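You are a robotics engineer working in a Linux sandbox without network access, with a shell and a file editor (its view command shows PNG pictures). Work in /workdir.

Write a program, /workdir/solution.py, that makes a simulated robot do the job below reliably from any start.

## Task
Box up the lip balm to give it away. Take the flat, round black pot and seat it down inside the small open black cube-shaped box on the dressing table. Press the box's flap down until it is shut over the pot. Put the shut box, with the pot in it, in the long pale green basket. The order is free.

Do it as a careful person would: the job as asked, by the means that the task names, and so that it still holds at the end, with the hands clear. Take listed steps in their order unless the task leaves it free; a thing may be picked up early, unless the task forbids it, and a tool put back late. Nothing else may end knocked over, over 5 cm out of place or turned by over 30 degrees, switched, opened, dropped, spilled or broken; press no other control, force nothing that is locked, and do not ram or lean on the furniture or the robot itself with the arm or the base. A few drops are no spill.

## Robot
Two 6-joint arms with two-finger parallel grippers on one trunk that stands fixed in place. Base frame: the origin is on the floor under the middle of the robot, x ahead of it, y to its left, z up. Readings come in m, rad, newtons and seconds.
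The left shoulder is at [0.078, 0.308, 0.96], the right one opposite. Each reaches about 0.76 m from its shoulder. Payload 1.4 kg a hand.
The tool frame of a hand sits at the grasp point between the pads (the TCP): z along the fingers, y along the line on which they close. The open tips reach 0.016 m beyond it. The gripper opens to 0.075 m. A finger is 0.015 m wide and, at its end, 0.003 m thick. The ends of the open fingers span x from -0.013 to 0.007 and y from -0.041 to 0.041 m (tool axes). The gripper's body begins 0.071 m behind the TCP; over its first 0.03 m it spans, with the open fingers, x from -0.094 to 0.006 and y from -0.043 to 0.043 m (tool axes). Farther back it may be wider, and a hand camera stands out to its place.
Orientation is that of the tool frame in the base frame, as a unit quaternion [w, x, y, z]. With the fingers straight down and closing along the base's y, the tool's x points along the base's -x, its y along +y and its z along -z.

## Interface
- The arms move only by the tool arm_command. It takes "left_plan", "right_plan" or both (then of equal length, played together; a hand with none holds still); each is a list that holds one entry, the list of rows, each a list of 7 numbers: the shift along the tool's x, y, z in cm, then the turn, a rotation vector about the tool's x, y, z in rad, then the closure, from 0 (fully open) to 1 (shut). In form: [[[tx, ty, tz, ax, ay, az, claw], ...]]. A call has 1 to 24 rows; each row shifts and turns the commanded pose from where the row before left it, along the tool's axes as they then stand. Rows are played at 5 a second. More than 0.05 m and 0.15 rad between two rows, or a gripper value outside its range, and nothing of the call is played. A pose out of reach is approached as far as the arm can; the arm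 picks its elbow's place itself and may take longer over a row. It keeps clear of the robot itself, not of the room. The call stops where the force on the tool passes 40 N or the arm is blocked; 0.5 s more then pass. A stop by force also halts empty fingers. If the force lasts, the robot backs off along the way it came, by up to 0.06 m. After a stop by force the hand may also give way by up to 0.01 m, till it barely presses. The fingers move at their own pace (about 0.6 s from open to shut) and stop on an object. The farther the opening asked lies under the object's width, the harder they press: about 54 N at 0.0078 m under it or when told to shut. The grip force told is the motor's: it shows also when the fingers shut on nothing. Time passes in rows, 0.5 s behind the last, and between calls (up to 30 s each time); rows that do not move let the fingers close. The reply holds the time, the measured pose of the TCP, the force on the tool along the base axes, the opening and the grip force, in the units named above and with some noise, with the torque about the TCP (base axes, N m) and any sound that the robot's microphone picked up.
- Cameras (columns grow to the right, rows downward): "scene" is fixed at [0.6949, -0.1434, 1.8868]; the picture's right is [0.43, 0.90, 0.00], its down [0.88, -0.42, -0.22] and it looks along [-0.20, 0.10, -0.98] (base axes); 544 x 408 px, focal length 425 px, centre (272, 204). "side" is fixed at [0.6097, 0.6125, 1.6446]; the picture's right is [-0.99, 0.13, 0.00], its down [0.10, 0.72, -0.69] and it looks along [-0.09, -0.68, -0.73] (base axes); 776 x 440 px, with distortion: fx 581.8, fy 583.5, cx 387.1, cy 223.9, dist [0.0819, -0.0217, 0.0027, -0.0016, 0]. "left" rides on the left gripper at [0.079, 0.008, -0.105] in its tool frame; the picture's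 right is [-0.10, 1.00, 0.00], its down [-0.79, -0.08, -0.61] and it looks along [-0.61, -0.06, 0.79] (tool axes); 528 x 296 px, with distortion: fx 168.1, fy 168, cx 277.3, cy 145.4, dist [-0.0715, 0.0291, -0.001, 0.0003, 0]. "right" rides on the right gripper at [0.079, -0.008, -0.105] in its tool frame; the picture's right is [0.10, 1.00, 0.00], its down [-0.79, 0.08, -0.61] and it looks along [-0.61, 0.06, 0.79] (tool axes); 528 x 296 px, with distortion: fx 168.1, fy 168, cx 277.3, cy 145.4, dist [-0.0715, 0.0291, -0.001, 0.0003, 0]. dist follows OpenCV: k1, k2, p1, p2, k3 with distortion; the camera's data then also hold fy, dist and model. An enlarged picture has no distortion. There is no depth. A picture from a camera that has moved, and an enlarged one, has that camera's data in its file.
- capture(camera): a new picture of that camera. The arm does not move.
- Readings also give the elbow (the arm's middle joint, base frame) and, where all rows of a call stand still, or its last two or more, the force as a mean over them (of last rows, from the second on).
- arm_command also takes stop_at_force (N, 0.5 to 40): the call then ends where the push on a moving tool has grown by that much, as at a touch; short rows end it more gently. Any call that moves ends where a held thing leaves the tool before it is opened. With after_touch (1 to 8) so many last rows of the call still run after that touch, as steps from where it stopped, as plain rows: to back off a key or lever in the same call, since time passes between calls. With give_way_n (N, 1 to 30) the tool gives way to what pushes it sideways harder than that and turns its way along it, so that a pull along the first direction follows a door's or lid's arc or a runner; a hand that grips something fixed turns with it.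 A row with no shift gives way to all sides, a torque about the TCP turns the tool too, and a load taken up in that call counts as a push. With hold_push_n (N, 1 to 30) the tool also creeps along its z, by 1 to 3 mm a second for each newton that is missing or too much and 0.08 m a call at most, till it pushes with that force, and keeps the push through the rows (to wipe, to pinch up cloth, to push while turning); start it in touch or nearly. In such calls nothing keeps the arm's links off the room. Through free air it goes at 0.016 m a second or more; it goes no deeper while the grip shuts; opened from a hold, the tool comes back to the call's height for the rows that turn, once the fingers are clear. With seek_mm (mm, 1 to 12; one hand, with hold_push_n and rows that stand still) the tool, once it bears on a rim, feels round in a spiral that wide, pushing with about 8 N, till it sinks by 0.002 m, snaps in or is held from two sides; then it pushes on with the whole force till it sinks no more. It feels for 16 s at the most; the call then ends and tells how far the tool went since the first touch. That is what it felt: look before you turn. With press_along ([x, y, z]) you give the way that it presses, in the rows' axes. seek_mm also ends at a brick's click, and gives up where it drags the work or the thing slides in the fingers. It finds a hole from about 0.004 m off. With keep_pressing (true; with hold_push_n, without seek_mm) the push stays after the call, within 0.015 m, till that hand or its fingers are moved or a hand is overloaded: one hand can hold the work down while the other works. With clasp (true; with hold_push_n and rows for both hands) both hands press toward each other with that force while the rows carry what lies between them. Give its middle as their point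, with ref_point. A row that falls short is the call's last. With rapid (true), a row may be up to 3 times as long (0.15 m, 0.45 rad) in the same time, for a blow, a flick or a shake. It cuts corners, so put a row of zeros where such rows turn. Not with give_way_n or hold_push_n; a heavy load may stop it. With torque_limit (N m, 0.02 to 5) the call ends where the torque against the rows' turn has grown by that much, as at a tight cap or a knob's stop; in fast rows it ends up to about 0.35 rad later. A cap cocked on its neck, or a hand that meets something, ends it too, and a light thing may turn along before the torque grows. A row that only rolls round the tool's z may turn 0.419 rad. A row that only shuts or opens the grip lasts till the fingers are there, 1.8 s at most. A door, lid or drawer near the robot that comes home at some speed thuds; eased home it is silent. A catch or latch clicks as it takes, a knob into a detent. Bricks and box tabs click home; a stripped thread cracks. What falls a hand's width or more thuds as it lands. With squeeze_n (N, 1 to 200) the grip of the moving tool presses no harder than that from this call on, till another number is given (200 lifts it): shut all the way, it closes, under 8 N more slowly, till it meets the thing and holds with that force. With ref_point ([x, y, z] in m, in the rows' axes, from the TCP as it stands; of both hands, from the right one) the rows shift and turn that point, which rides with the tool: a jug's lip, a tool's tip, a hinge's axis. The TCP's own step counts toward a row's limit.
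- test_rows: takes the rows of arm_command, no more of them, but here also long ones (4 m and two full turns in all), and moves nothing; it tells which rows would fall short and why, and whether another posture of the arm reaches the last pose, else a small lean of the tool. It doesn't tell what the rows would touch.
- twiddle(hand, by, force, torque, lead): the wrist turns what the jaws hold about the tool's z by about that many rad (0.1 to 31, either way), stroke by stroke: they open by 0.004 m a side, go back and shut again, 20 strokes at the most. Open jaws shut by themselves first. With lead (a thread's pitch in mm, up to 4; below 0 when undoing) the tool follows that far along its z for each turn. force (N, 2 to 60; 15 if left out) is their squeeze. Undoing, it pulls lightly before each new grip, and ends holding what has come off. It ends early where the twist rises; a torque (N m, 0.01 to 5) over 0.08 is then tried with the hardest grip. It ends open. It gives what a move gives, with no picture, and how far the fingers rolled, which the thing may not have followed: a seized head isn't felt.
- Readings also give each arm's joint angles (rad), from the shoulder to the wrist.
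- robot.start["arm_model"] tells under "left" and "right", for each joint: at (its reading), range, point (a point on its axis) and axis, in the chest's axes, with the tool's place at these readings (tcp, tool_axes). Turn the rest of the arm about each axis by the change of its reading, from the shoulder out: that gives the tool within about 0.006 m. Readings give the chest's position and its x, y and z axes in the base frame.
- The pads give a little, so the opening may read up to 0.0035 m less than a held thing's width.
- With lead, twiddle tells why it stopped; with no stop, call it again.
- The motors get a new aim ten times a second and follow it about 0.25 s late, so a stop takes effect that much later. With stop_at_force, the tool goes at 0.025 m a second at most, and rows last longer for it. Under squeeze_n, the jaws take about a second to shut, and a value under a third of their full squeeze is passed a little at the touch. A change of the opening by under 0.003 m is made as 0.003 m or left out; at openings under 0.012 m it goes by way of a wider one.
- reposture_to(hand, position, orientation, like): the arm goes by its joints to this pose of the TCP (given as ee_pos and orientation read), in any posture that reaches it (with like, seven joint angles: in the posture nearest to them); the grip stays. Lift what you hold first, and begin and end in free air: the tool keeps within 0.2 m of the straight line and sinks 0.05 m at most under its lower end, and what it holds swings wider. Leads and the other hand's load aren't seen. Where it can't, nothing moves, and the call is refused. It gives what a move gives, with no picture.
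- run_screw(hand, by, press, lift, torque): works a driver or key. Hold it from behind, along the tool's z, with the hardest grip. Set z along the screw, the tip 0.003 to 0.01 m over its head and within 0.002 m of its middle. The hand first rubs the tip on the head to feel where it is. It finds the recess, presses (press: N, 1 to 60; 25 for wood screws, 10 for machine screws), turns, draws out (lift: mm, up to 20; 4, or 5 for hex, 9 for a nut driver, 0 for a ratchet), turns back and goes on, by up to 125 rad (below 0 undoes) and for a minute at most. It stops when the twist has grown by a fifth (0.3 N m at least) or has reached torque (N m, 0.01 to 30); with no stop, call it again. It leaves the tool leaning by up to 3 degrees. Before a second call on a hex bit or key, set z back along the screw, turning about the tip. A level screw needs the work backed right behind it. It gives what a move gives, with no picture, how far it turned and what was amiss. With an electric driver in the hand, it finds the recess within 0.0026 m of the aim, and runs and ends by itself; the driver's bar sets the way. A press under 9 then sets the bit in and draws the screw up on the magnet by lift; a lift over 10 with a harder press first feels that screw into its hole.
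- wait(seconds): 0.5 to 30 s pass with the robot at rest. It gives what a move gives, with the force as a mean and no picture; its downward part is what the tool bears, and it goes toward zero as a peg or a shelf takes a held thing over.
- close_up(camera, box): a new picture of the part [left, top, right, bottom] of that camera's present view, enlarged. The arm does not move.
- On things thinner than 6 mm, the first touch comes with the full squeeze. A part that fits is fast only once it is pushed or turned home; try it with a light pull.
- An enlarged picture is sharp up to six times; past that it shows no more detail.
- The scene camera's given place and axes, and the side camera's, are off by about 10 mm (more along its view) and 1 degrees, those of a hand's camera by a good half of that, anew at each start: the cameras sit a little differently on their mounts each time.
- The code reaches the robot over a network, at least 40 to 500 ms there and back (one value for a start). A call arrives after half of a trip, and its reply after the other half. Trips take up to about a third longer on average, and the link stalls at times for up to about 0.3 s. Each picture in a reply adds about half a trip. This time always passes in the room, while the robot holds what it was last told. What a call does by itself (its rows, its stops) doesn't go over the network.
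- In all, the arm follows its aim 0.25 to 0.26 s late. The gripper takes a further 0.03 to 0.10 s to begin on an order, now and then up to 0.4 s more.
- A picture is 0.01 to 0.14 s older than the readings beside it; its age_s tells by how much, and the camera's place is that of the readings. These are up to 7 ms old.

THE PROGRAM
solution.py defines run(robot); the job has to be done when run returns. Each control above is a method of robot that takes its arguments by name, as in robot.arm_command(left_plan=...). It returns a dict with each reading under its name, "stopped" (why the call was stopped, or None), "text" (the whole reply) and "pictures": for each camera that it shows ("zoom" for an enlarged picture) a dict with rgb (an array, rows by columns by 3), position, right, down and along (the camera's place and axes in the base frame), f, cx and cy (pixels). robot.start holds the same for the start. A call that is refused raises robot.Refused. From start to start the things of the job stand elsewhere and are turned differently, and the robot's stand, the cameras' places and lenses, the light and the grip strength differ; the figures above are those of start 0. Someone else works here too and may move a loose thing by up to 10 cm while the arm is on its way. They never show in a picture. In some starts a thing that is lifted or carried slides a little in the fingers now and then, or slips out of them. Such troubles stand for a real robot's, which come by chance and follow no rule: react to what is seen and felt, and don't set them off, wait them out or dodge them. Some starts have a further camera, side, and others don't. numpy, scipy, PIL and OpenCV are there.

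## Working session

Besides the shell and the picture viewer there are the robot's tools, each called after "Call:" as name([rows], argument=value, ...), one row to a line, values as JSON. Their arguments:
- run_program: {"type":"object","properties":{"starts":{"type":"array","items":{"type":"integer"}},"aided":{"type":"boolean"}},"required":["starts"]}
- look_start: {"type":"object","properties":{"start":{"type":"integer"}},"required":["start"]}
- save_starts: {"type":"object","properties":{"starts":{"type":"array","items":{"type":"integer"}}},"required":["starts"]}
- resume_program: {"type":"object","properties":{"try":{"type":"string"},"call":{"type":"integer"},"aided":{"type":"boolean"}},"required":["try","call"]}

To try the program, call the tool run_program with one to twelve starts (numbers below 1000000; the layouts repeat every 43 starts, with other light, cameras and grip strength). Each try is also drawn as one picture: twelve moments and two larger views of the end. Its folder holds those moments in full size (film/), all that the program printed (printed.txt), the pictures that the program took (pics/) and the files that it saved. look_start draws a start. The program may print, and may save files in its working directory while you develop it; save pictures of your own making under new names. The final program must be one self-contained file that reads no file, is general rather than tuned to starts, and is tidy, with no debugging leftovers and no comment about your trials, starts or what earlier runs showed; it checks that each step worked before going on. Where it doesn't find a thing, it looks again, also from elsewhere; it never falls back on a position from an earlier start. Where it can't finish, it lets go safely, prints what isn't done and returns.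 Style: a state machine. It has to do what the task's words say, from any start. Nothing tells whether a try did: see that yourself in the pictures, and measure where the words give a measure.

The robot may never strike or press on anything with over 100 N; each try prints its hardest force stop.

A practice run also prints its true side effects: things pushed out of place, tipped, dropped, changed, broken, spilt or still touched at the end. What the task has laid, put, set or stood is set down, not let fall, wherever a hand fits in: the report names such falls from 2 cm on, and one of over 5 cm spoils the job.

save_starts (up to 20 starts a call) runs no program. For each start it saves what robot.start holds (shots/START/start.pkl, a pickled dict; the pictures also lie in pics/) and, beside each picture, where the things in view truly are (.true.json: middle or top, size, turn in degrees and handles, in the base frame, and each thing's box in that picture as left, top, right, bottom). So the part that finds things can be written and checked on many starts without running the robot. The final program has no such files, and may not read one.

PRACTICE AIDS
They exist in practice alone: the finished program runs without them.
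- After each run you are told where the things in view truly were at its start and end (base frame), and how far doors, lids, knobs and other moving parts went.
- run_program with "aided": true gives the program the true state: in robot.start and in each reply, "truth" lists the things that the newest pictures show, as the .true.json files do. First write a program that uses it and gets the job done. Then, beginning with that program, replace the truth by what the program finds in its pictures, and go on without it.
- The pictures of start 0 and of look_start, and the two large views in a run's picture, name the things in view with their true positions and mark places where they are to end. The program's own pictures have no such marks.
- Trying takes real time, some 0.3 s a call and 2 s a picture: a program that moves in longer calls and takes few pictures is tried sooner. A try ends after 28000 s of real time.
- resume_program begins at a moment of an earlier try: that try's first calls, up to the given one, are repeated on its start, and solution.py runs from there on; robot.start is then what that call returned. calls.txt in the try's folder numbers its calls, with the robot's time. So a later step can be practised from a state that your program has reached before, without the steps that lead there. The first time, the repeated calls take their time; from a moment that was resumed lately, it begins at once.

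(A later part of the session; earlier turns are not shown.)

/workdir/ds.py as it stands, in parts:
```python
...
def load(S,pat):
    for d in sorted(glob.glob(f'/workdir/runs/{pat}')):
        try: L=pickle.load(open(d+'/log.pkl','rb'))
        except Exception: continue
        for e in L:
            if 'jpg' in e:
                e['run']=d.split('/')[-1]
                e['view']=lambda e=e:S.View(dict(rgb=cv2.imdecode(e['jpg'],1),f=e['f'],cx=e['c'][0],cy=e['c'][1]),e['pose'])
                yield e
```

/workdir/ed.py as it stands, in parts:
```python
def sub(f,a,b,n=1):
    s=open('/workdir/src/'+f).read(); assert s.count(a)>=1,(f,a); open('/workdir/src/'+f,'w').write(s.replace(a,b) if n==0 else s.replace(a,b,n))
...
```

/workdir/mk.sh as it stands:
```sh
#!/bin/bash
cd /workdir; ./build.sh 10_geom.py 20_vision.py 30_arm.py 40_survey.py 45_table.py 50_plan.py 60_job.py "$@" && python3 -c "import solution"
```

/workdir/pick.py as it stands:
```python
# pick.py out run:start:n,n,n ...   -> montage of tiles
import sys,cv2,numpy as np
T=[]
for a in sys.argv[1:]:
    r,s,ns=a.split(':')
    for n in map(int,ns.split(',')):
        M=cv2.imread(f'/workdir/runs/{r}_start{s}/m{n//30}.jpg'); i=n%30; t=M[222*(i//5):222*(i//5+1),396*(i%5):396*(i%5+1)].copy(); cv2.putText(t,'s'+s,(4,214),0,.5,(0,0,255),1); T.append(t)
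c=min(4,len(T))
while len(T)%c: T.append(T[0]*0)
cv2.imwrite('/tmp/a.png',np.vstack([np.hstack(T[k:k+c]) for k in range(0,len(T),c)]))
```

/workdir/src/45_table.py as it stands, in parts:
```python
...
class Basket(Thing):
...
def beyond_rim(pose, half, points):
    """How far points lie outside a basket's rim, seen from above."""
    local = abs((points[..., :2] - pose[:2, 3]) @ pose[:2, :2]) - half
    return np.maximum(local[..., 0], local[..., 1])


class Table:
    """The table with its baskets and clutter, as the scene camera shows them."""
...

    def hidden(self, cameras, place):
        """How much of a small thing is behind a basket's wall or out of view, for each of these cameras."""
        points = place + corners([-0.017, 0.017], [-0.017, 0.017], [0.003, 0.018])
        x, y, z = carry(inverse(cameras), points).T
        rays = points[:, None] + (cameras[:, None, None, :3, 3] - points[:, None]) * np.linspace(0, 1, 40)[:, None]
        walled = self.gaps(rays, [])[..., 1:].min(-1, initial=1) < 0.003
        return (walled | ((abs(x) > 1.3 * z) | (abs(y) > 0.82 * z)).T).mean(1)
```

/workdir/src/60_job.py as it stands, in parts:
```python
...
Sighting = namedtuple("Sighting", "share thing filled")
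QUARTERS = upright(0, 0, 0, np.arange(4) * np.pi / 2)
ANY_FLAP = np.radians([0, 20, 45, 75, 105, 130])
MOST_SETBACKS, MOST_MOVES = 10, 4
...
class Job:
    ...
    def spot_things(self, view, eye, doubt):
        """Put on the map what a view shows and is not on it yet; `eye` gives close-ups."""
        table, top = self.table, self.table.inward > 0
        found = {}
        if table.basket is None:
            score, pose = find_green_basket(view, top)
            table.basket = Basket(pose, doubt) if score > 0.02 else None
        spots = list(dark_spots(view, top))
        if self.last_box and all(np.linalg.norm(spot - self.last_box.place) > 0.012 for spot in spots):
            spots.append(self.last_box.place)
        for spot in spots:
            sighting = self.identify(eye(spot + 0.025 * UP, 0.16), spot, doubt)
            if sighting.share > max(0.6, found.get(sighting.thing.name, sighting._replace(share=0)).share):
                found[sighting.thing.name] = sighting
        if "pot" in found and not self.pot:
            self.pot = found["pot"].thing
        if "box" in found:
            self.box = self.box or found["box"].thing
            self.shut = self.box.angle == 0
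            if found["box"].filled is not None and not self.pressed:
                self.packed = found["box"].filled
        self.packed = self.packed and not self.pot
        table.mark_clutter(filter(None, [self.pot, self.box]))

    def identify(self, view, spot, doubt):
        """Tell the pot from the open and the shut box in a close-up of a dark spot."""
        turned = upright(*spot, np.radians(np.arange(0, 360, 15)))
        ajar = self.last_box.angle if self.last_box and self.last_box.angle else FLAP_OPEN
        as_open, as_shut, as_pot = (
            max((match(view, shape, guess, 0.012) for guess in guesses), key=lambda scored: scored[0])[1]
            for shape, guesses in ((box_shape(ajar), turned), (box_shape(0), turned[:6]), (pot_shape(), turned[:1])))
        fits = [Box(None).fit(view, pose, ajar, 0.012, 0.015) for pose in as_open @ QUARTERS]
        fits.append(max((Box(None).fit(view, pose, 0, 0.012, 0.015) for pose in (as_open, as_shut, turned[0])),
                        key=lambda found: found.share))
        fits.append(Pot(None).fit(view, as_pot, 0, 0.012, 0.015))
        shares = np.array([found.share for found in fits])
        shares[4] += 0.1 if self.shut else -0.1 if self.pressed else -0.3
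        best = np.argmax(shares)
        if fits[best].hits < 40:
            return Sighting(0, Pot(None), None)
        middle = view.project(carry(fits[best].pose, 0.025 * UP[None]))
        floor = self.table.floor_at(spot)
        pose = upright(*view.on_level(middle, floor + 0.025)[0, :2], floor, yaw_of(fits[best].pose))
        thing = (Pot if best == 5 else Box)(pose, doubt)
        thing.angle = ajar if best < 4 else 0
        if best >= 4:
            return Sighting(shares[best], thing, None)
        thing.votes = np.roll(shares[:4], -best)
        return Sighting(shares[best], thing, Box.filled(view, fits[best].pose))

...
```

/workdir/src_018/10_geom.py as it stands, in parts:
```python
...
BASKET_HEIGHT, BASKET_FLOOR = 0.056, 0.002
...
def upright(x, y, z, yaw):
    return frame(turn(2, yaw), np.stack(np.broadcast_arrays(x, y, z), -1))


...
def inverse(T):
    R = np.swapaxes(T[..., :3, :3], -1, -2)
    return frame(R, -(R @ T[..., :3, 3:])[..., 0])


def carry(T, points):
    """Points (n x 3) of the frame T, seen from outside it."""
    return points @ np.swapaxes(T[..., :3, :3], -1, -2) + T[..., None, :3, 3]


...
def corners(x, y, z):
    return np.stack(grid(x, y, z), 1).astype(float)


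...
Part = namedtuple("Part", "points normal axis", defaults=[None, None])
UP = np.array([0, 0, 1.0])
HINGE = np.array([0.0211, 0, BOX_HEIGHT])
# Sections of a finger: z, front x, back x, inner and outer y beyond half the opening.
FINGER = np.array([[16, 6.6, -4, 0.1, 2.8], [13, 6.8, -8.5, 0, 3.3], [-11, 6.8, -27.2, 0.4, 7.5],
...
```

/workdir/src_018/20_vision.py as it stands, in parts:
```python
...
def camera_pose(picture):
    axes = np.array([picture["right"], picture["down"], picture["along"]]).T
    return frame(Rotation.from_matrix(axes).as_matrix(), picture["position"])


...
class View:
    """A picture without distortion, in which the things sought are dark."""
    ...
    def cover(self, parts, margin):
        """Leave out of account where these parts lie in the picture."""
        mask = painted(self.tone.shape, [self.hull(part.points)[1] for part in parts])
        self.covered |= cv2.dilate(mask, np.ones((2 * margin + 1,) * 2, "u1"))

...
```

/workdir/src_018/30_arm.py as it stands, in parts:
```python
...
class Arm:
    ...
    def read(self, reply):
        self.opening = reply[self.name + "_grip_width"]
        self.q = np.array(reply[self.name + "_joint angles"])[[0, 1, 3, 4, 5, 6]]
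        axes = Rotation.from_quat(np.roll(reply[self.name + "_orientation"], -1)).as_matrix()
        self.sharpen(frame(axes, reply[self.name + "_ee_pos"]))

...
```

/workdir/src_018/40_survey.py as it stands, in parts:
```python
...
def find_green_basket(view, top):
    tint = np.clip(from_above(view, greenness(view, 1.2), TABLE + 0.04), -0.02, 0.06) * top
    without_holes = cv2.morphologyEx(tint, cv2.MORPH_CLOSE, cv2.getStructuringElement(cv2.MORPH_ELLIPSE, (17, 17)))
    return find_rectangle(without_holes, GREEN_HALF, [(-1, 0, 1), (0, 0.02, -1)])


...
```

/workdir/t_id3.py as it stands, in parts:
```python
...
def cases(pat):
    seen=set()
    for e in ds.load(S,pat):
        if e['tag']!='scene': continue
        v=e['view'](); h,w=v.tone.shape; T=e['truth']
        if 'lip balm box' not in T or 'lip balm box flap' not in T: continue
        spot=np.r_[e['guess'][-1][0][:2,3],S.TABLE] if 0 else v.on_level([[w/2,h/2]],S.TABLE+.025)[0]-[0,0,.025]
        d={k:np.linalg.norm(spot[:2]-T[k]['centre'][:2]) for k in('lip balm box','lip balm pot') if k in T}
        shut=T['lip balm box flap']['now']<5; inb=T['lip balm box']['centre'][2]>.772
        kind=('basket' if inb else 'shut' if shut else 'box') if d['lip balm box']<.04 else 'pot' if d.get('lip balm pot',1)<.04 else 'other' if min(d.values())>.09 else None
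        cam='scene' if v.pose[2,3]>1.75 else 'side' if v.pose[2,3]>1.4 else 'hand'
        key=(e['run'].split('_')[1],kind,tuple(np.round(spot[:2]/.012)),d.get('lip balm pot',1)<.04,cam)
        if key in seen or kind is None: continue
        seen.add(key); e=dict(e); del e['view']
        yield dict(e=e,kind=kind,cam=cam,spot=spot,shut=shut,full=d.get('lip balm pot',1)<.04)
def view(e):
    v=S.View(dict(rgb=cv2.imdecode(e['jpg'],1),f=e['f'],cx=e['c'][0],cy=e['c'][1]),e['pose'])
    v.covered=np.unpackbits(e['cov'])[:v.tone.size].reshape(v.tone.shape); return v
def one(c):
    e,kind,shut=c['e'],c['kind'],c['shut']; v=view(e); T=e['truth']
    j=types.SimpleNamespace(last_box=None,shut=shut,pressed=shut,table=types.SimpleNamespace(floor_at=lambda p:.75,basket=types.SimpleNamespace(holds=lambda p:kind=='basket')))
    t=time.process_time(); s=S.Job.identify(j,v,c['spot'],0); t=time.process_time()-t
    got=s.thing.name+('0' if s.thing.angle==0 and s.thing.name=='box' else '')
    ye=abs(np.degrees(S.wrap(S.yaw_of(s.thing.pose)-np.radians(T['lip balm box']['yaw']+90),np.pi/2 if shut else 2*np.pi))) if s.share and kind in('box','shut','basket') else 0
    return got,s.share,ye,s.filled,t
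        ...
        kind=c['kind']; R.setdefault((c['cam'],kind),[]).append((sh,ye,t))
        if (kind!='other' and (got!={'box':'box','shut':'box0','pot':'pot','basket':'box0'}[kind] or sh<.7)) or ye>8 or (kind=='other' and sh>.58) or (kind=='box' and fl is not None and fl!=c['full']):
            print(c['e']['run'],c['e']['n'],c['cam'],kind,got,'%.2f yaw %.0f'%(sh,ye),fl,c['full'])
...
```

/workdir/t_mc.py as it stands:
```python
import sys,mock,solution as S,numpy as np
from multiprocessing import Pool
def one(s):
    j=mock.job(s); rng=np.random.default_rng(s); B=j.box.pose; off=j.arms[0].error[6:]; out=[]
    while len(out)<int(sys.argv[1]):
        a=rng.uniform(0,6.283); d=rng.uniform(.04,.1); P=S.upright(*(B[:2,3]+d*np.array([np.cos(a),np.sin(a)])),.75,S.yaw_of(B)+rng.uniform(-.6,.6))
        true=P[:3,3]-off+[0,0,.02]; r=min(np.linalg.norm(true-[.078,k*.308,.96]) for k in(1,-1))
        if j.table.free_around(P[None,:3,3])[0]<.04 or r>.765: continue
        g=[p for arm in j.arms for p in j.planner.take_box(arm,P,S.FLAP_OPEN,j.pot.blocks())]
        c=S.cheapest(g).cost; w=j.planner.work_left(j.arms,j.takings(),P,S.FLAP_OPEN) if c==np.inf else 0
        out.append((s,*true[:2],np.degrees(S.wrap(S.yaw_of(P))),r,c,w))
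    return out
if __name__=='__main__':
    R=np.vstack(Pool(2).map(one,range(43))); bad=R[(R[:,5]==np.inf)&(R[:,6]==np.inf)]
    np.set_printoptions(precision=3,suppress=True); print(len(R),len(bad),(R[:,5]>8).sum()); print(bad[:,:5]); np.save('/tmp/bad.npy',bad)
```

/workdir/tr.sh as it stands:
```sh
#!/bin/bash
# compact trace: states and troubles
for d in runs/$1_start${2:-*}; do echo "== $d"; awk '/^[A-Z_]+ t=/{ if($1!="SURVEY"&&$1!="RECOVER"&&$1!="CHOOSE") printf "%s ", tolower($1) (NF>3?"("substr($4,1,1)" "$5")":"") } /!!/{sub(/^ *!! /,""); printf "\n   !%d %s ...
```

View /tmp/a.png

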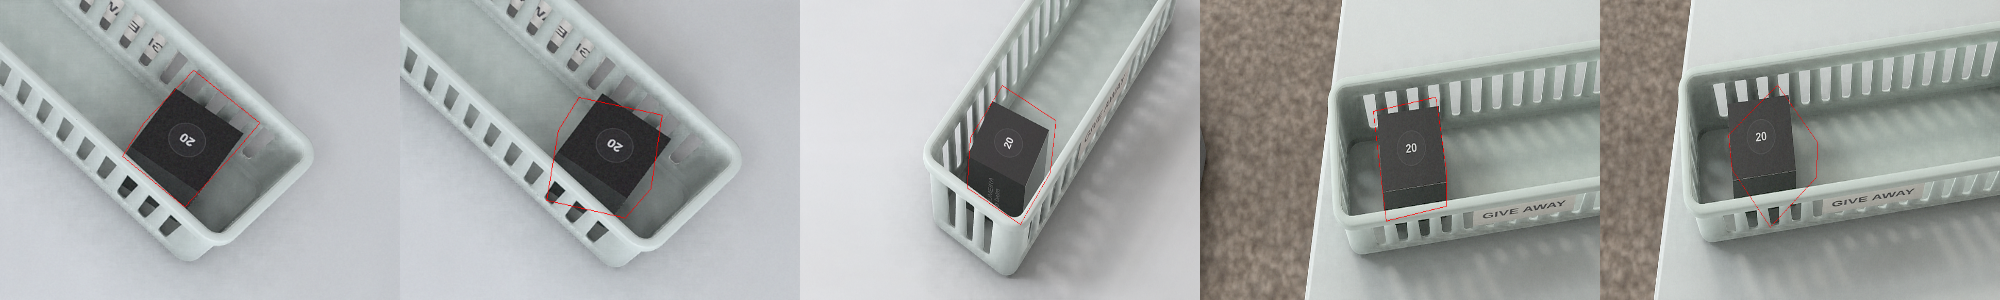

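```bash
cd /workdir && python3 - <<'EOF'
from ed import *
sub('45_table.py','    def hidden(self, cameras, place):','''    def walls_between(self, eye, place):
        """The walls that lie between an eye and a place in a basket."""
        walls = []
        for pose, half in self.baskets:
            for side, (out, along) in zip(pose @ QUARTERS, [half, half[::-1]] * 2):
                if beyond_rim(pose, half, place) < 0 and carry(inverse(side), eye[None])[0, 0] > out:
                    walls.append(Part(carry(side, corners([out - 0.009, out], [-along, along], [0, BASKET_HEIGHT]))))
        return walls

    def hidden(self, cameras, place):''')
sub('60_job.py','QUARTERS = upright(0, 0, 0, np.arange(4) * np.pi / 2)\n','')
sub('10_geom.py','UP = np.array([0, 0, 1.0])\n','UP = np.array([0, 0, 1.0])\nQUARTERS = upright(0, 0, 0, np.arange(4) * np.pi / 2)\n')
sub('60_job.py','''        turned = upright(*spot, np.radians(np.arange(0, 360, 15)))
''','''        view.cover(self.table.walls_between(view.pose[:3, 3], spot), 2)
        turned = upright(*spot, np.radians(np.arange(0, 360, 15)))
''')
sub('60_job.py','(as_open, as_shut, turned[0])','(as_open, as_shut)')
s=open('ds.py').read()
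s=s.replace("        for e in L:\n","        cap=None\n        for e in L:\n            if e['tag']=='capture': cap=e['pic']\n            if e['tag']=='scene': e['cap']=cap\n")
open('ds.py','w').write(s)
s=open('t_id3.py').read()
s=s.replace("table=types.SimpleNamespace(floor_at=lambda p:.75,basket=types.SimpleNamespace(holds=lambda p:kind=='basket')))","table=table(e['cap']))")
s=s.replace("def one(c):","def table(p):\n    v=S.View(p,S.camera_pose(p)); t=S.Table(v); t.basket=S.Basket(S.find_green_basket(v,t.inward>0)[1]); return t\ndef one(c):")
s=s.replace("if e['tag']!='scene': continue","if e['tag']!='scene' or e['cap'] is None: continue")
s=s.replace("or ye>8 or","or 8<ye%90<82 or")
open('t_id3.py','w').write(s)
EOF
./mk.sh && export OMP_NUM_THREADS=1 OPENBLAS_NUM_THREADS=1 && time python3 t_id3.py '01[5-8]_*'
```

```text
016_start5 61 side basket pot 0.00 yaw 0 None True
017_start10 101 hand other box 0.59 yaw 0 None False
017_start10 103 hand other box 0.59 yaw 0 None False
017_start9 47 side other box0 0.59 yaw 0 None False
017_start9 48 side basket box0 0.55 yaw 5 None True
017_start9 50 side basket pot 0.00 yaw 0 None True
018_start17 59 side basket box0 0.37 yaw 5 None True
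018_start17 63 hand basket pot 0.00 yaw 0 None True
('hand', 'basket') 2 [0.   0.   1.69 1.69] t 0.3
('hand', 'box') 6 [0.76 0.76 0.97 1.26] t 0.3
('hand', 'other') 15 [0.   0.   0.   0.59] t 0.3
('scene', 'basket') 20 [1.01 1.19 1.39 1.66] t 0.3
('scene', 'box') 95 [0.77 1.01 1.19 1.52] t 0.3
('scene', 'other') 26 [0.   0.   0.   0.45] t 0.4
('scene', 'pot') 30 [0.85 0.87 1.05 1.16] t 0.3
('scene', 'shut') 35 [1.22 1.37 1.4  1.73] t 0.3
('side', 'basket') 10 [0.   0.   0.84 1.41] t 0.4
('side', 'box') 1 [0.94 0.94 0.94 0.94] t 0.4
('side', 'other') 11 [0.   0.   0.   0.59] t 0.4
('side', 'pot') 4 [0.81 0.81 0.88 0.89] t 0.4
real	2m17.015s
user	4m18.905s
sys	0m1.426s
```

```bash
cd /workdir && python3 - <<'EOF'
from ed import *
sub('60_job.py','if sighting.share > max(0.6, found','if sighting.share > max(0.66, found')
EOF
./mk.sh && export OMP_NUM_THREADS=1 OPENBLAS_NUM_THREADS=1 && time python3 t_mc.py 6; ./mk.sh x_log.py
```

```text
258 1 11
[[ 19.      0.758  -0.036 112.636   0.756]]
real	0m37.719s
user	1m3.689s
sys	0m5.599s
```

Call:
run_program(starts=[18,20,21,22,23,24,25,26,27,28], aided=true)

```text
start 18: the program ran to its end; ended at 321 s after 151 calls; force stops 0; side effects: none; picture: runs/019_start18/film.png
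truly, at the start (base frame, m): lip balm pot middle [0.68, 0.2, 0.764], turned -90.0 degrees; lip balm box middle [0.763, -0.089, 0.77], turned -72.0 degrees; lip balm box flap middle [0.788, -0.081, 0.813], turned to 105.0 degrees (shut 0.0, open 170.0); give away basket top [0.738, -0.276, 0.752], turned -151.0 degrees
truly, at the end (base frame, m): lip balm pot middle [0.671, -0.31, 0.766], turned 138.0 degrees; lip balm box middle [0.671, -0.312, 0.773], turned 128.0 degrees; lip balm box flap middle [0.671, -0.312, 0.794], turned to -0.0 degrees (shut 0.0, open 170.0); give away basket top [0.738, -0.276, 0.752], turned -151.0 degrees; slim liquid lipstick wand cap middle [0.292, 0.796, 0.651], turned 17.0 degrees; slim liquid lipstick wand cap middle [0.26, 0.8, 0.652], turned 0.0 degrees; slim liquid lipstick wand cap middle [0.31, 0.794, 0.652], turned -9.0 degrees; slim liquid lipstick wand cap middle [0.22, 0.803, 0.652], turned -32.0 degrees
truly, parts that move: lip balm box flap turns from 0 (shut) to 170 (open) degrees: 105 at the start, -0 to 105 on the way, -0 at the end; parcel scale tare button slides from 0 (shut) to 2 (open) mm: -0 at the start, -0 to -0 on the way, -0 at the end; right unit top drawer slides from 0 (shut) to 400 (open) mm: 0 at the start, 0 to 0 on the way, 0 at the end; lipstick carton flap turns from 0 (shut) to 170 (open) degrees: -0 at the start, -0 to -0 on the way, -0 at the end; lipstick carton flap turns from 0 (shut) to 170 (open) degrees: -0 at the start, -0 to -0 on the way, -0 at the end; lipstick carton flap turns from 0 (shut) to 170 (open) degrees: -0 at the start, -0 to -0 on the way, -0 at the end; cooler door turns from 0 (shut) to 115 (open) degrees: 0 at the start, 0 to 0 on the way, 0 at the end; right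 unit second drawer slides from 0 (shut) to 400 (open) mm: 0 at the start, 0 to 0 on the way, 0 at the end
setbacks 0 moves 1 delivered True calls 151

start 20: the program ran to its end; ended at 381 s after 156 calls; force stops 0; side effects: none; picture: runs/019_start20/film.png
truly, at the start (base frame, m): lip balm pot middle [0.58, 0.25, 0.764], turned -90.0 degrees; lip balm box middle [0.666, 0.024, 0.77], turned -153.0 degrees; lip balm box flap middle [0.678, 0.0, 0.813], turned to 105.0 degrees (shut 0.0, open 170.0); give away basket top [0.673, -0.106, 0.752], turned 178.0 degrees
truly, at the end (base frame, m): lip balm pot middle [0.58, 0.25, 0.764], turned -90.0 degrees; lip balm box middle [0.666, 0.024, 0.77], turned -153.0 degrees; lip balm box flap middle [0.678, 0.0, 0.813], turned to 105.0 degrees (shut 0.0, open 170.0); give away basket top [0.673, -0.106, 0.752], turned 178.0 degrees
truly, parts that move: lip balm box flap turns from 0 (shut) to 170 (open) degrees: 105 at the start, 105 to 105 on the way, 105 at the end; lipstick carton flap turns from 0 (shut) to 170 (open) degrees: -0 at the start, -0 to -0 on the way, -0 at the end; lipstick carton flap turns from 0 (shut) to 170 (open) degrees: -0 at the start, -0 to -0 on the way, -0 at the end; parcel scale tare button slides from 0 (shut) to 2 (open) mm: -0 at the start, -0 to -0 on the way, -0 at the end
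setbacks 10 moves 0 delivered False calls 156

start 21: the program ran to its end; ended at 289 s after 138 calls; force stops 0; side effects: none; picture: runs/019_start21/film.png
truly, at the start (base frame, m): lip balm pot middle [0.68, 0.2, 0.764], turned -90.0 degrees; lip balm box middle [0.637, -0.116, 0.77], turned 108.0 degrees; lip balm box flap middle [0.612, -0.124, 0.813], turned to 105.0 degrees (shut 0.0, open 170.0); give away basket top [0.798, -0.186, 0.752], turned 94.0 degrees
truly, at the end (base frame, m): lip balm pot middle [0.803, -0.237, 0.766], turned -148.0 degrees; lip balm box middle [0.802, -0.238, 0.773], turned -176.0 degrees; lip balm box flap middle [0.802, -0.238, 0.794], turned to -0.0 degrees (shut 0.0, open 170.0); give away basket top [0.798, -0.186, 0.752], turned 94.0 degrees; slim liquid lipstick wand cap middle [0.292, 0.796, 0.651], turned 17.0 degrees; slim liquid lipstick wand cap middle [0.26, 0.8, 0.652], turned 0.0 degrees; slim liquid lipstick wand cap middle [0.31, 0.794, 0.652], turned -9.0 degrees; slim liquid lipstick wand cap middle [0.22, 0.803, 0.652], turned -32.0 degrees
truly, parts that move: lip balm box flap turns from 0 (shut) to 170 (open) degrees: 105 at the start, -0 to 140.4 on the way, -0 at the end; parcel scale tare button slides from 0 (shut) to 2 (open) mm: -0 at the start, -0 to -0 on the way, -0 at the end; right unit top drawer slides from 0 (shut) to 400 (open) mm: 0 at the start, 0 to 0 on the way, 0 at the end; lipstick carton flap turns from 0 (shut) to 170 (open) degrees: -0 at the start, -0 to -0 on the way, -0 at the end; lipstick carton flap turns from 0 (shut) to 170 (open) degrees: -0 at the start, -0 to -0 on the way, -0 at the end; cooler door turns from 0 (shut) to 115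 (open) degrees: 0 at the start, 0 to 0 on the way, 0 at the end; right unit second drawer slides from 0 (shut) to 400 (open) mm: 0 at the start, 0 to 0 on the way, 0 at the end
setbacks 0 moves 1 delivered True calls 138

start 22: the program ran to its end; ended at 453 s after 248 calls; force stops 0; side effects: none; picture: runs/019_start22/film.png
truly, at the start (base frame, m): lip balm pot middle [0.68, 0.15, 0.764], turned -90.0 degrees; lip balm box middle [0.642, -0.063, 0.77], turned 117.0 degrees; lip balm box flap middle [0.619, -0.075, 0.813], turned to 105.0 degrees (shut 0.0, open 170.0); give away basket top [0.649, -0.355, 0.752], turned 92.0 degrees; give away basket middle [0.649, -0.355, 0.778], turned 92.0 degrees; slim liquid lipstick wand cap middle [0.292, 0.746, 0.651], turned 17.0 degrees; slim liquid lipstick wand cap middle [0.31, 0.744, 0.652], turned -9.0 degrees; slim liquid lipstick wand cap middle [0.26, 0.75, 0.652], turned 0.0 degrees; slim liquid lipstick wand cap middle [0.3, 0.757, 0.652], turned -47.0 degrees; slim liquid lipstick wand cap middle [0.22, 0.753, 0.652], turned -32.0 degrees; slim liquid lipstick wand cap middle [0.27, 0.762, 0.652], turned 35.0 degrees; lip palette box middle [0.341, 0.719, 0.64], turned 123.0 degrees; slim liquid lipstick wand cap middle [0.286, 0.768, 0.652], turned -83.0 degrees
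truly, at the end (base frame, m): lip balm pot middle [0.649, -0.304, 0.766], turned -149.0 degrees; lip balm box middle [0.648, -0.304, 0.773], turned -179.0 degrees; lip balm box flap middle [0.648, -0.304, 0.794], turned to 0.0 degrees (shut 0.0, open 170.0); give away basket top [0.649, -0.355, 0.752], turned 92.0 degrees; slim liquid lipstick wand cap middle [0.26, 0.75, 0.652], turned 0.0 degrees; slim liquid lipstick wand cap middle [0.292, 0.746, 0.651], turned 17.0 degrees; slim liquid lipstick wand cap middle [0.31, 0.744, 0.652], turned -9.0 degrees; slim liquid lipstick wand cap middle [0.22, 0.753, 0.652], turned -32.0 degrees; slim liquid lipstick wand cap middle [0.3, 0.757, 0.652], turned -47.0 degrees; slim liquid lipstick wand cap middle [0.27, 0.762, 0.652], turned 35.0 degrees; slim liquid lipstick wand cap middle [0.286, 0.768, 0.652], turned -83.0 degrees; short liquid lipstick wand cap middle [0.235, 0.754, 0.64], turned 19.0 degrees; lip palette box middle [0.341, 0.719, 0.64], turned 123.0 degrees; slim liquid lipstick wand cap middle [0.293, 0.781, 0.652], turned 32.0 degrees; slim liquid lipstick wand cap middle [0.267, 0.776, 0.645], turned 13.0 degrees; slim liquid lipstick wand cap middle [0.31, 0.78, 0.652], turned -41.0 degrees
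truly, parts that move: lip balm box flap turns from 0 (shut) to 170 (open) degrees: 105 at the start, -0 to 105.2 on the way, 0 at the end; lipstick carton flap turns from 0 (shut) to 170 (open) degrees: -0 at the start, -0 to -0 on the way, -0 at the end; lipstick carton flap turns from 0 (shut) to 170 (open) degrees: -0 at the start, -0 to -0 on the way, -0 at the end; lipstick carton flap turns from 0 (shut) to 170 (open) degrees: -0 at the start, -0 to -0 on the way, -0 at the end; right unit top drawer slides from 0 (shut) to 400 (open) mm: 0 at the start, 0 to 0 on the way, 0 at the end; parcel scale tare button slides from 0 (shut) to 2 (open) mm: -0 at the start, -0 to -0 on the way, -0 at the end; right unit second drawer slides from 0 (shut) to 400 (open) mm: 0 at the start, 0 to 0 on the way, 0 at the end
setbacks 1 moves 1 delivered True calls 248

start 23: the program ran to its end; ended at 271 s after 129 calls; force stops 0; side effects: none; picture: runs/019_start23/film.png
truly, at the start (base frame, m): lip balm pot middle [0.68, 0.2, 0.764], turned -90.0 degrees; lip balm box middle [0.646, -0.113, 0.77], turned 60.0 degrees; lip balm box flap middle [0.623, -0.1, 0.813], turned to 105.0 degrees (shut 0.0, open 170.0); give away basket top [0.82, -0.22, 0.752], turned 135.0 degrees
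truly, at the end (base frame, m): lip balm pot middle [0.767, -0.171, 0.766], turned -112.0 degrees; lip balm box middle [0.767, -0.171, 0.773], turned -139.0 degrees; lip balm box flap middle [0.767, -0.171, 0.794], turned to -0.0 degrees (shut 0.0, open 170.0); give away basket top [0.82, -0.221, 0.752], turned 135.0 degrees
truly, parts that move: lip balm box flap turns from 0 (shut) to 170 (open) degrees: 105 at the start, -0 to 114.4 on the way, -0 at the end; parcel scale tare button slides from 0 (shut) to 2 (open) mm: -0 at the start, -0 to -0 on the way, -0 at the end; right unit top drawer slides from 0 (shut) to 400 (open) mm: 0 at the start, 0 to 0 on the way, 0 at the end; lipstick carton flap turns from 0 (shut) to 170 (open) degrees: -0 at the start, -0 to -0 on the way, -0 at the end; lipstick twist barrel turns from 0 (shut) to 360 (open) degrees: -0 at the start, -0 to -0 on the way, -0 at the end; lipstick twist barrel turns from 0 (shut) to 360 (open) degrees: -0 at the start, -0 to -0 on the way, -0 at the end; lipstick carton flap turns from 0 (shut) to 170 (open) degrees: -0 at the start, -0 to -0 on the way, -0 at the end; lipstick carton flap turns from 0 (shut) to 170 (open) degrees: -0 at the start, -0 to -0 on the way, -0 at the end
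setbacks 0 moves 1 delivered True calls 129

start 24: the program ran to its end; ended at 224 s after 109 calls; force stops 0; side effects: none; picture: runs/019_start24/film.png
truly, at the start (base frame, m): lip balm pot middle [0.68, 0.15, 0.764], turned -90.0 degrees; lip balm box middle [0.66, -0.064, 0.77], turned -155.0 degrees; lip balm box flap middle [0.671, -0.088, 0.813], turned to 105.0 degrees (shut 0.0, open 170.0); give away basket top [0.758, -0.336, 0.752], turned 41.0 degrees; slim liquid lipstick wand cap middle [0.292, 0.746, 0.651], turned 17.0 degrees; slim liquid lipstick wand cap middle [0.31, 0.744, 0.652], turned -9.0 degrees; slim liquid lipstick wand cap middle [0.26, 0.75, 0.652], turned 0.0 degrees; slim liquid lipstick wand cap middle [0.3, 0.757, 0.652], turned -47.0 degrees; slim liquid lipstick wand cap middle [0.22, 0.753, 0.652], turned -32.0 degrees; slim liquid lipstick wand cap middle [0.27, 0.762, 0.652], turned 35.0 degrees; lip palette box middle [0.341, 0.719, 0.64], turned 123.0 degrees; slim liquid lipstick wand cap middle [0.286, 0.768, 0.652], turned -83.0 degrees; short liquid lipstick wand cap middle [0.235, 0.754, 0.64], turned 19.0 degrees
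truly, at the end (base frame, m): lip balm pot middle [0.703, -0.391, 0.766], turned 149.0 degrees; lip balm box middle [0.704, -0.39, 0.773], turned 135.0 degrees; lip balm box flap middle [0.704, -0.39, 0.794], turned to -0.0 degrees (shut 0.0, open 170.0); give away basket top [0.759, -0.336, 0.752], turned 41.0 degrees; slim liquid lipstick wand cap middle [0.26, 0.75, 0.652], turned 0.0 degrees; slim liquid lipstick wand cap middle [0.292, 0.746, 0.651], turned 17.0 degrees; slim liquid lipstick wand cap middle [0.31, 0.744, 0.652], turned -9.0 degrees; slim liquid lipstick wand cap middle [0.22, 0.753, 0.652], turned -32.0 degrees; slim liquid lipstick wand cap middle [0.3, 0.757, 0.652], turned -47.0 degrees; slim liquid lipstick wand cap middle [0.27, 0.762, 0.652], turned 35.0 degrees; slim liquid lipstick wand cap middle [0.286, 0.768, 0.652], turned -83.0 degrees; short liquid lipstick wand cap middle [0.235, 0.754, 0.64], turned 19.0 degrees; lip palette box middle [0.341, 0.719, 0.64], turned 123.0 degrees; slim liquid lipstick wand cap middle [0.293, 0.781, 0.652], turned 32.0 degrees; slim liquid lipstick wand cap middle [0.267, 0.776, 0.645], turned 13.0 degrees; slim liquid lipstick wand cap middle [0.31, 0.78, 0.652], turned -41.0 degrees
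truly, parts that move: lip balm box flap turns from 0 (shut) to 170 (open) degrees: 105 at the start, -0 to 105.1 on the way, -0 at the end; lipstick carton flap turns from 0 (shut) to 170 (open) degrees: -0 at the start, -0 to -0 on the way, -0 at the end; lipstick carton flap turns from 0 (shut) to 170 (open) degrees: -0 at the start, -0 to -0 on the way, -0 at the end; lipstick carton flap turns from 0 (shut) to 170 (open) degrees: -0 at the start, -0 to -0 on the way, -0 at the end; parcel scale tare button slides from 0 (shut) to 2 (open) mm: -0 at the start, -0 to -0 on the way, -0 at the end; right unit top drawer slides from 0 (shut) to 400 (open) mm: 0 at the start, 0 to 0 on the way, 0 at the end; cooler door turns from 0 (shut) to 115 (open) degrees: 0 at the start, 0 to 0 on the way, 0 at the end; right unit second drawer slides from 0 (shut) to 400 (open) mm: 0 at the start, 0 to 0 on the way, 0 at the end
setbacks 0 moves 0 delivered True calls 109

start 25: the program ran to its end; ended at 193 s after 101 calls; force stops 0; side effects: none; picture: runs/019_start25/film.png
truly, at the start (base frame, m): lip balm pot middle [0.68, 0.15, 0.764], turned -90.0 degrees; lip balm box middle [0.623, -0.072, 0.77], turned -76.0 degrees; lip balm box flap middle [0.649, -0.066, 0.813], turned to 105.0 degrees (shut 0.0, open 170.0); give away basket top [0.739, -0.401, 0.752], turned -42.0 degrees; slim liquid lipstick wand cap middle [0.292, 0.746, 0.651], turned 17.0 degrees; slim liquid lipstick wand cap middle [0.31, 0.744, 0.652], turned -9.0 degrees; slim liquid lipstick wand cap middle [0.26, 0.75, 0.652], turned 0.0 degrees; slim liquid lipstick wand cap middle [0.3, 0.757, 0.652], turned -47.0 degrees; slim liquid lipstick wand cap middle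 [0.22, 0.753, 0.652], turned -32.0 degrees; lip palette box middle [0.341, 0.719, 0.64], turned 123.0 degrees; slim liquid lipstick wand cap middle [0.27, 0.762, 0.652], turned 35.0 degrees; slim liquid lipstick wand cap middle [0.286, 0.768, 0.652], turned -83.0 degrees
truly, at the end (base frame, m): lip balm pot middle [0.686, -0.35, 0.766], turned -71.0 degrees; lip balm box middle [0.687, -0.35, 0.773], turned -51.0 degrees; lip balm box flap middle [0.687, -0.35, 0.794], turned to -0.0 degrees (shut 0.0, open 170.0); give away basket top [0.738, -0.401, 0.752], turned -42.0 degrees; slim liquid lipstick wand cap middle [0.26, 0.75, 0.652], turned 0.0 degrees; slim liquid lipstick wand cap middle [0.292, 0.746, 0.651], turned 17.0 degrees; slim liquid lipstick wand cap middle [0.31, 0.744, 0.652], turned -9.0 degrees; slim liquid lipstick wand cap middle [0.22, 0.753, 0.652], turned -32.0 degrees; slim liquid lipstick wand cap middle [0.3, 0.757, 0.652], turned -47.0 degrees; slim liquid lipstick wand cap middle [0.27, 0.762, 0.652], turned 35.0 degrees; slim liquid lipstick wand cap middle [0.286, 0.768, 0.652], turned -83.0 degrees; short liquid lipstick wand cap middle [0.235, 0.754, 0.64], turned 19.0 degrees; lip palette box middle [0.341, 0.719, 0.64], turned 123.0 degrees; slim liquid lipstick wand cap middle [0.293, 0.781, 0.652], turned 32.0 degrees; slim liquid lipstick wand cap middle [0.267, 0.776, 0.645], turned 13.0 degrees; slim liquid lipstick wand cap middle [0.31, 0.78, 0.652], turned -41.0 degrees
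truly, parts that move: lip balm box flap turns from 0 (shut) to 170 (open) degrees: 105 at the start, -0 to 105 on the way, -0 at the end; lipstick carton flap turns from 0 (shut) to 170 (open) degrees: -0 at the start, -0 to -0 on the way, -0 at the end; lipstick carton flap turns from 0 (shut) to 170 (open) degrees: -0 at the start, -0 to -0 on the way, -0 at the end; lipstick carton flap turns from 0 (shut) to 170 (open) degrees: -0 at the start, -0 to -0 on the way, -0 at the end; right unit top drawer slides from 0 (shut) to 400 (open) mm: 0 at the start, 0 to 0 on the way, 0 at the end; cooler door turns from 0 (shut) to 115 (open) degrees: 0 at the start, 0 to 0 on the way, 0 at the end; parcel scale tare button slides from 0 (shut) to 2 (open) mm: -0 at the start, -0 to -0 on the way, -0 at the end; right unit second drawer slides from 0 (shut) to 400 (open) mm: 0 at the start, 0 to 0 on the way, 0 at the end
setbacks 0 moves 0 delivered True calls 101

start 26: the program ran to its end; ended at 188 s after 97 calls; force stops 0; side effects: none; picture: runs/019_start26/film.png
truly, at the start (base frame, m): lip balm pot middle [0.58, 0.25, 0.764], turned -90.0 degrees; lip balm box middle [0.548, 0.002, 0.77], turned -163.0 degrees; lip balm box flap middle [0.556, -0.023, 0.813], turned to 105.0 degrees (shut 0.0, open 170.0); give away basket top [0.677, -0.222, 0.752], turned -56.0 degrees; give away basket middle [0.677, -0.222, 0.778], turned -56.0 degrees; balm pot lid middle [0.58, 0.25, 0.774], turned -90.0 degrees; keep basket middle [0.58, 0.25, 0.778], turned -90.0 degrees
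truly, at the end (base frame, m): lip balm pot middle [0.633, -0.158, 0.766], turned -124.0 degrees; lip balm box middle [0.633, -0.159, 0.773], turned -147.0 degrees; lip balm box flap middle [0.633, -0.159, 0.794], turned to 0.0 degrees (shut 0.0, open 170.0); give away basket top [0.677, -0.222, 0.752], turned -56.0 degrees
truly, parts that move: lip balm box flap turns from 0 (shut) to 170 (open) degrees: 105 at the start, -0 to 105 on the way, 0 at the end; lipstick carton flap turns from 0 (shut) to 170 (open) degrees: -0 at the start, -0 to -0 on the way, -0 at the end; lipstick carton flap turns from 0 (shut) to 170 (open) degrees: -0 at the start, -0 to -0 on the way, -0 at the end; lipstick carton flap turns from 0 (shut) to 170 (open) degrees: -0 at the start, -0 to -0 on the way, -0 at the end; parcel scale tare button slides from 0 (shut) to 2 (open) mm: -0 at the start, -0 to -0 on the way, -0 at the end; right unit top drawer slides from 0 (shut) to 400 (open) mm: 0 at the start, 0 to 0 on the way, 0 at the end; cooler door turns from 0 (shut) to 115 (open) degrees: 0 at the start, 0 to 0 on the way, 0 at the end; right unit second drawer slides from 0 (shut) to 400 (open) mm: 0 at the start, 0 to 0 on the way, 0 at the end
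setbacks 0 moves 0 delivered True calls 97

start 27: the program ran to its end; ended at 271 s after 145 calls; force stops 0; side effects: none; picture: runs/019_start27/film.png
truly, at the start (base frame, m): lip balm pot middle [0.68, 0.2, 0.764], turned -90.0 degrees; lip balm box middle [0.705, -0.043, 0.77], turned 113.0 degrees; lip balm box flap middle [0.681, -0.053, 0.813], turned to 105.0 degrees (shut 0.0, open 170.0); give away basket top [0.659, -0.271, 0.752], turned 179.0 degrees
truly, at the end (base frame, m): lip balm pot middle [0.637, -0.273, 0.766], turned -167.0 degrees; lip balm box middle [0.636, -0.272, 0.773], turned 179.0 degrees; lip balm box flap middle [0.636, -0.272, 0.794], turned to -0.0 degrees (shut 0.0, open 170.0); give away basket top [0.659, -0.271, 0.752], turned 179.0 degrees; slim liquid lipstick wand cap middle [0.292, 0.796, 0.651], turned 17.0 degrees; slim liquid lipstick wand cap middle [0.26, 0.8, 0.652], turned 0.0 degrees; slim liquid lipstick wand cap middle [0.31, 0.794, 0.652], turned -9.0 degrees; slim liquid lipstick wand cap middle [0.22, 0.803, 0.652], turned -32.0 degrees
truly, parts that move: lip balm box flap turns from 0 (shut) to 170 (open) degrees: 105 at the start, -0 to 105.1 on the way, -0 at the end; lipstick carton flap turns from 0 (shut) to 170 (open) degrees: -0 at the start, -0 to -0 on the way, -0 at the end; parcel scale tare button slides from 0 (shut) to 2 (open) mm: -0 at the start, -0 to -0 on the way, -0 at the end; lipstick carton flap turns from 0 (shut) to 170 (open) degrees: -0 at the start, -0 to -0 on the way, -0 at the end; lipstick carton flap turns from 0 (shut) to 170 (open) degrees: -0 at the start, -0 to -0 on the way, -0 at the end; right unit top drawer slides from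 0 (shut) to 400 (open) mm: 0 at the start, 0 to 0 on the way, 0 at the end; cooler door turns from 0 (shut) to 115 (open) degrees: 0 at the start, 0 to 0 on the way, 0 at the end; right unit second drawer slides from 0 (shut) to 400 (open) mm: 0 at the start, 0 to 0 on the way, 0 at the end
setbacks 0 moves 1 delivered True calls 145

start 28: the program ran to its end; ended at 270 s after 122 calls; force stops 0; side effects: none; picture: runs/019_start28/film.png
truly, at the start (base frame, m): lip balm pot middle [0.58, 0.25, 0.764], turned -90.0 degrees; lip balm box middle [0.69, -0.042, 0.77], turned -24.0 degrees; lip balm box flap middle [0.701, -0.018, 0.813], turned to 105.0 degrees (shut 0.0, open 170.0); give away basket top [0.59, -0.206, 0.752], turned -1.0 degrees; balm pot lid middle [0.58, 0.25, 0.774], turned -90.0 degrees; keep basket middle [0.58, 0.25, 0.778], turned -90.0 degrees; give away basket middle [0.59, -0.206, 0.778], turned -1.0 degrees
truly, at the end (base frame, m): lip balm pot middle [0.544, -0.209, 0.766], turned -97.0 degrees; lip balm box middle [0.544, -0.208, 0.773], turned -93.0 degrees; lip balm box flap middle [0.544, -0.208, 0.794], turned to -0.0 degrees (shut 0.0, open 170.0); give away basket top [0.59, -0.206, 0.752], turned -1.0 degrees
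truly, parts that move: lip balm box flap turns from 0 (shut) to 170 (open) degrees: 105 at the start, -0 to 105 on the way, -0 at the end; parcel scale tare button slides from 0 (shut) to 2 (open) mm: -0 at the start, -0 to -0 on the way, -0 at the end; lipstick carton flap turns from 0 (shut) to 170 (open) degrees: -0 at the start, -0 to -0 on the way, -0 at the end; lipstick carton flap turns from 0 (shut) to 170 (open) degrees: -0 at the start, -0 to -0 on the way, -0 at the end; lipstick carton flap turns from 0 (shut) to 170 (open) degrees: -0 at the start, -0 to -0 on the way, -0 at the end; right unit top drawer slides from 0 (shut) to 400 (open) mm: 0 at the start, 0 to 0 on the way, 0 at the end; cooler door turns from 0 (shut) to 115 (open) degrees: 0 at the start, 0 to 0 on the way, 0 at the end; right unit second drawer slides from 0 (shut) to 400 (open) mm: 0 at the start, 0 to 0 on the way, 0 at the end
setbacks 0 moves 1 delivered True calls 122
```

```bash
cd /workdir && ./tr.sh 019; head -30 runs/019_start20/out.txt | cut -c1-220; python3 pick.py 019:20:0,1,2,3,4,5,6,7
```

```text
== runs/019_start18
get_bearings move_box(r 11.8) fetch_pot(l 0.2) seat_pot shut_flap(r 0.8) deliver(r 4.3) finish Done: the pot is in the shut box, and the box is in the green basket.
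== runs/019_start20
get_bearings move_box(r 11.4) 
   !26 Unseen in take: the right camera does not find the box
move_box(r 11.5) 
   !41 Unseen in take: the right camera does not find the box
move_box(r 11.6) 
move_box(r 11.7) 
move_box(r 11.8) 
move_box(r 11.9) 
move_box(r 12.0) 
move_box(r 12.0) 
move_box(r 12.1) 
give_up Not done: put the pot in the box; shut the flap; put the box in the green basket
== runs/019_start21
get_bearings move_box(r 21.4) fetch_pot(l 6.0) seat_pot shut_flap(r 0.6) deliver(r 6.1) finish Done: the pot is in the shut box, and the box is in the green basket.
== runs/019_start22
get_bearings move_box(r 12.8) fetch_pot(l 4.2) seat_pot 
   !142 Trouble in seat_pot: the pot does not go into the box
fetch_pot(l 3.0) seat_pot shut_flap(r 0.3) deliver(r 0.4) finish Done: the pot is in the shut box, and the box is in the green basket.
== runs/019_start23
get_bearings move_box(r 21.9) fetch_pot(l 5.5) seat_pot shut_flap(r 0.4) deliver(r 8.1) finish Done: the pot is in the shut box, and the box is in the green basket.
== runs/019_start24
get_bearings fetch_pot(l 6.1) seat_pot shut_flap(r 0.6) deliver(r 2.3) finish Done: the pot is in the shut box, and the box is in the green basket.
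== runs/019_start25
get_bearings fetch_pot(l 3.3) seat_pot shut_flap(r 0.8) deliver(r 2.8) finish Done: the pot is in the shut box, and the box is in the green basket.
== runs/019_start26
get_bearings fetch_pot(l 1.9) seat_pot shut_flap(r 0.3) deliver(r 0.5) finish Done: the pot is in the shut box, and the box is in the green basket.
== runs/019_start27
get_bearings move_box(r 13.6) fetch_pot(l 3.9) seat_pot shut_flap(r 0.3) deliver(r 4.3) finish Done: the pot is in the shut box, and the box is in the green basket.
== runs/019_start28
get_bearings move_box(l 9.4) fetch_pot(l 0.3) seat_pot shut_flap(l 0.3) deliver(r 1.9) finish Done: the pot is in the shut box, and the box is in the green basket.
SURVEY t=0 real=0 
    filled 0.015
    #0 scene 1.23 0.72 1.16 1.11 1.08 1.16 0.05 hits 276 fl 105 sd [0.7 0.3 1.6]
    #1 scene 0.11 0.11 0.07 0.07 0.13 0.17 1.06 hits 139 fl 0 sd [0.9 0.3 2.8]
  pot [604.8 263.9 752. ] box (array([688.9,  38.5, 750. ]), -64, 105, array([123.2,  71.9, 116.2, 111.2])) packed False shut False | pot=([0.58, 0.25, 0.764], -90.0, 0) box=([0.666, 0.024, 0.77], -153.0, 0) flap=105.0
GET_BEARINGS t=6 real=16 
    #2 cal left 0.45 0.95 0.95 0.95 0.95 hits 225 fl 0 sd [0.6 0.3 0.2]
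    #3 l box 1.09 0.70 0.81 1.18 hits 165 fl 97 sd [0.3 0.5 0.5]
      miss [30.9 -1.3 -6.6 -0.2 -3.6 -0. ] yaw -154
    #4 cal right 0.39 0.78 0.78 0.78 0.32 hits 173 fl 0 sd [0.7 0.5 0.2]
    #5 r box 0.56 hits 83 fl 96 sd [1.9 0.3 2.4]
      miss [ 20.3  -0.6 -11.9  -0.4  -0.5  -1.2] yaw -154
SURVEY t=35 real=58 
    filled 0.015
    filled 0.014
    #6 scene 1.01 1.17 1.13 1.24 1.11 1.11 0.07 hits 277 fl 105 sd [0.7 0.4 1.6]
    #7 scene 0.10 0.11 0.11 0.10 0.16 0.17 1.09 hits 143 fl 0 sd [0.9 0.3 2.7]
    #8 scene 1.03 1.19 1.15 1.24 1.16 1.16 0.13 hits 278 fl 105 sd [0.7 0.4 1.6]
  pot [604.8 263.9 752. ] box (array([689. ,  38.4, 750. ]), -64, 96, array([124.4, 102.9, 119.1, 115.2])) packed False shut False | pot=([0.58, 0.25, 0.764], -90.0, 0) box=([0.666, 0.024, 0.77], -153.0, 0) flap=105.0
CHOOSE t=35 real=70 
MOVE_BOX t=35 real=80 right 11.4 w=0.0432
    #9 r box 0.55 hits 102 fl 95 sd [1.7 0.2 1.8]
      miss [ 2.   1.1 -2.3  0.3 -0.9 -1.5] yaw -154
  take box p50 sw-3 tip [15. -0. 32.]
    #10 r box 0.37 hits 88 fl 94 sd [1.2 0.2 0.8]
  !! Unseen in take: the right camera does not find the box
RECOVER t=57 real=114 
SURVEY t=57 real=114 
    filled 0.014
    filled 0.015
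```

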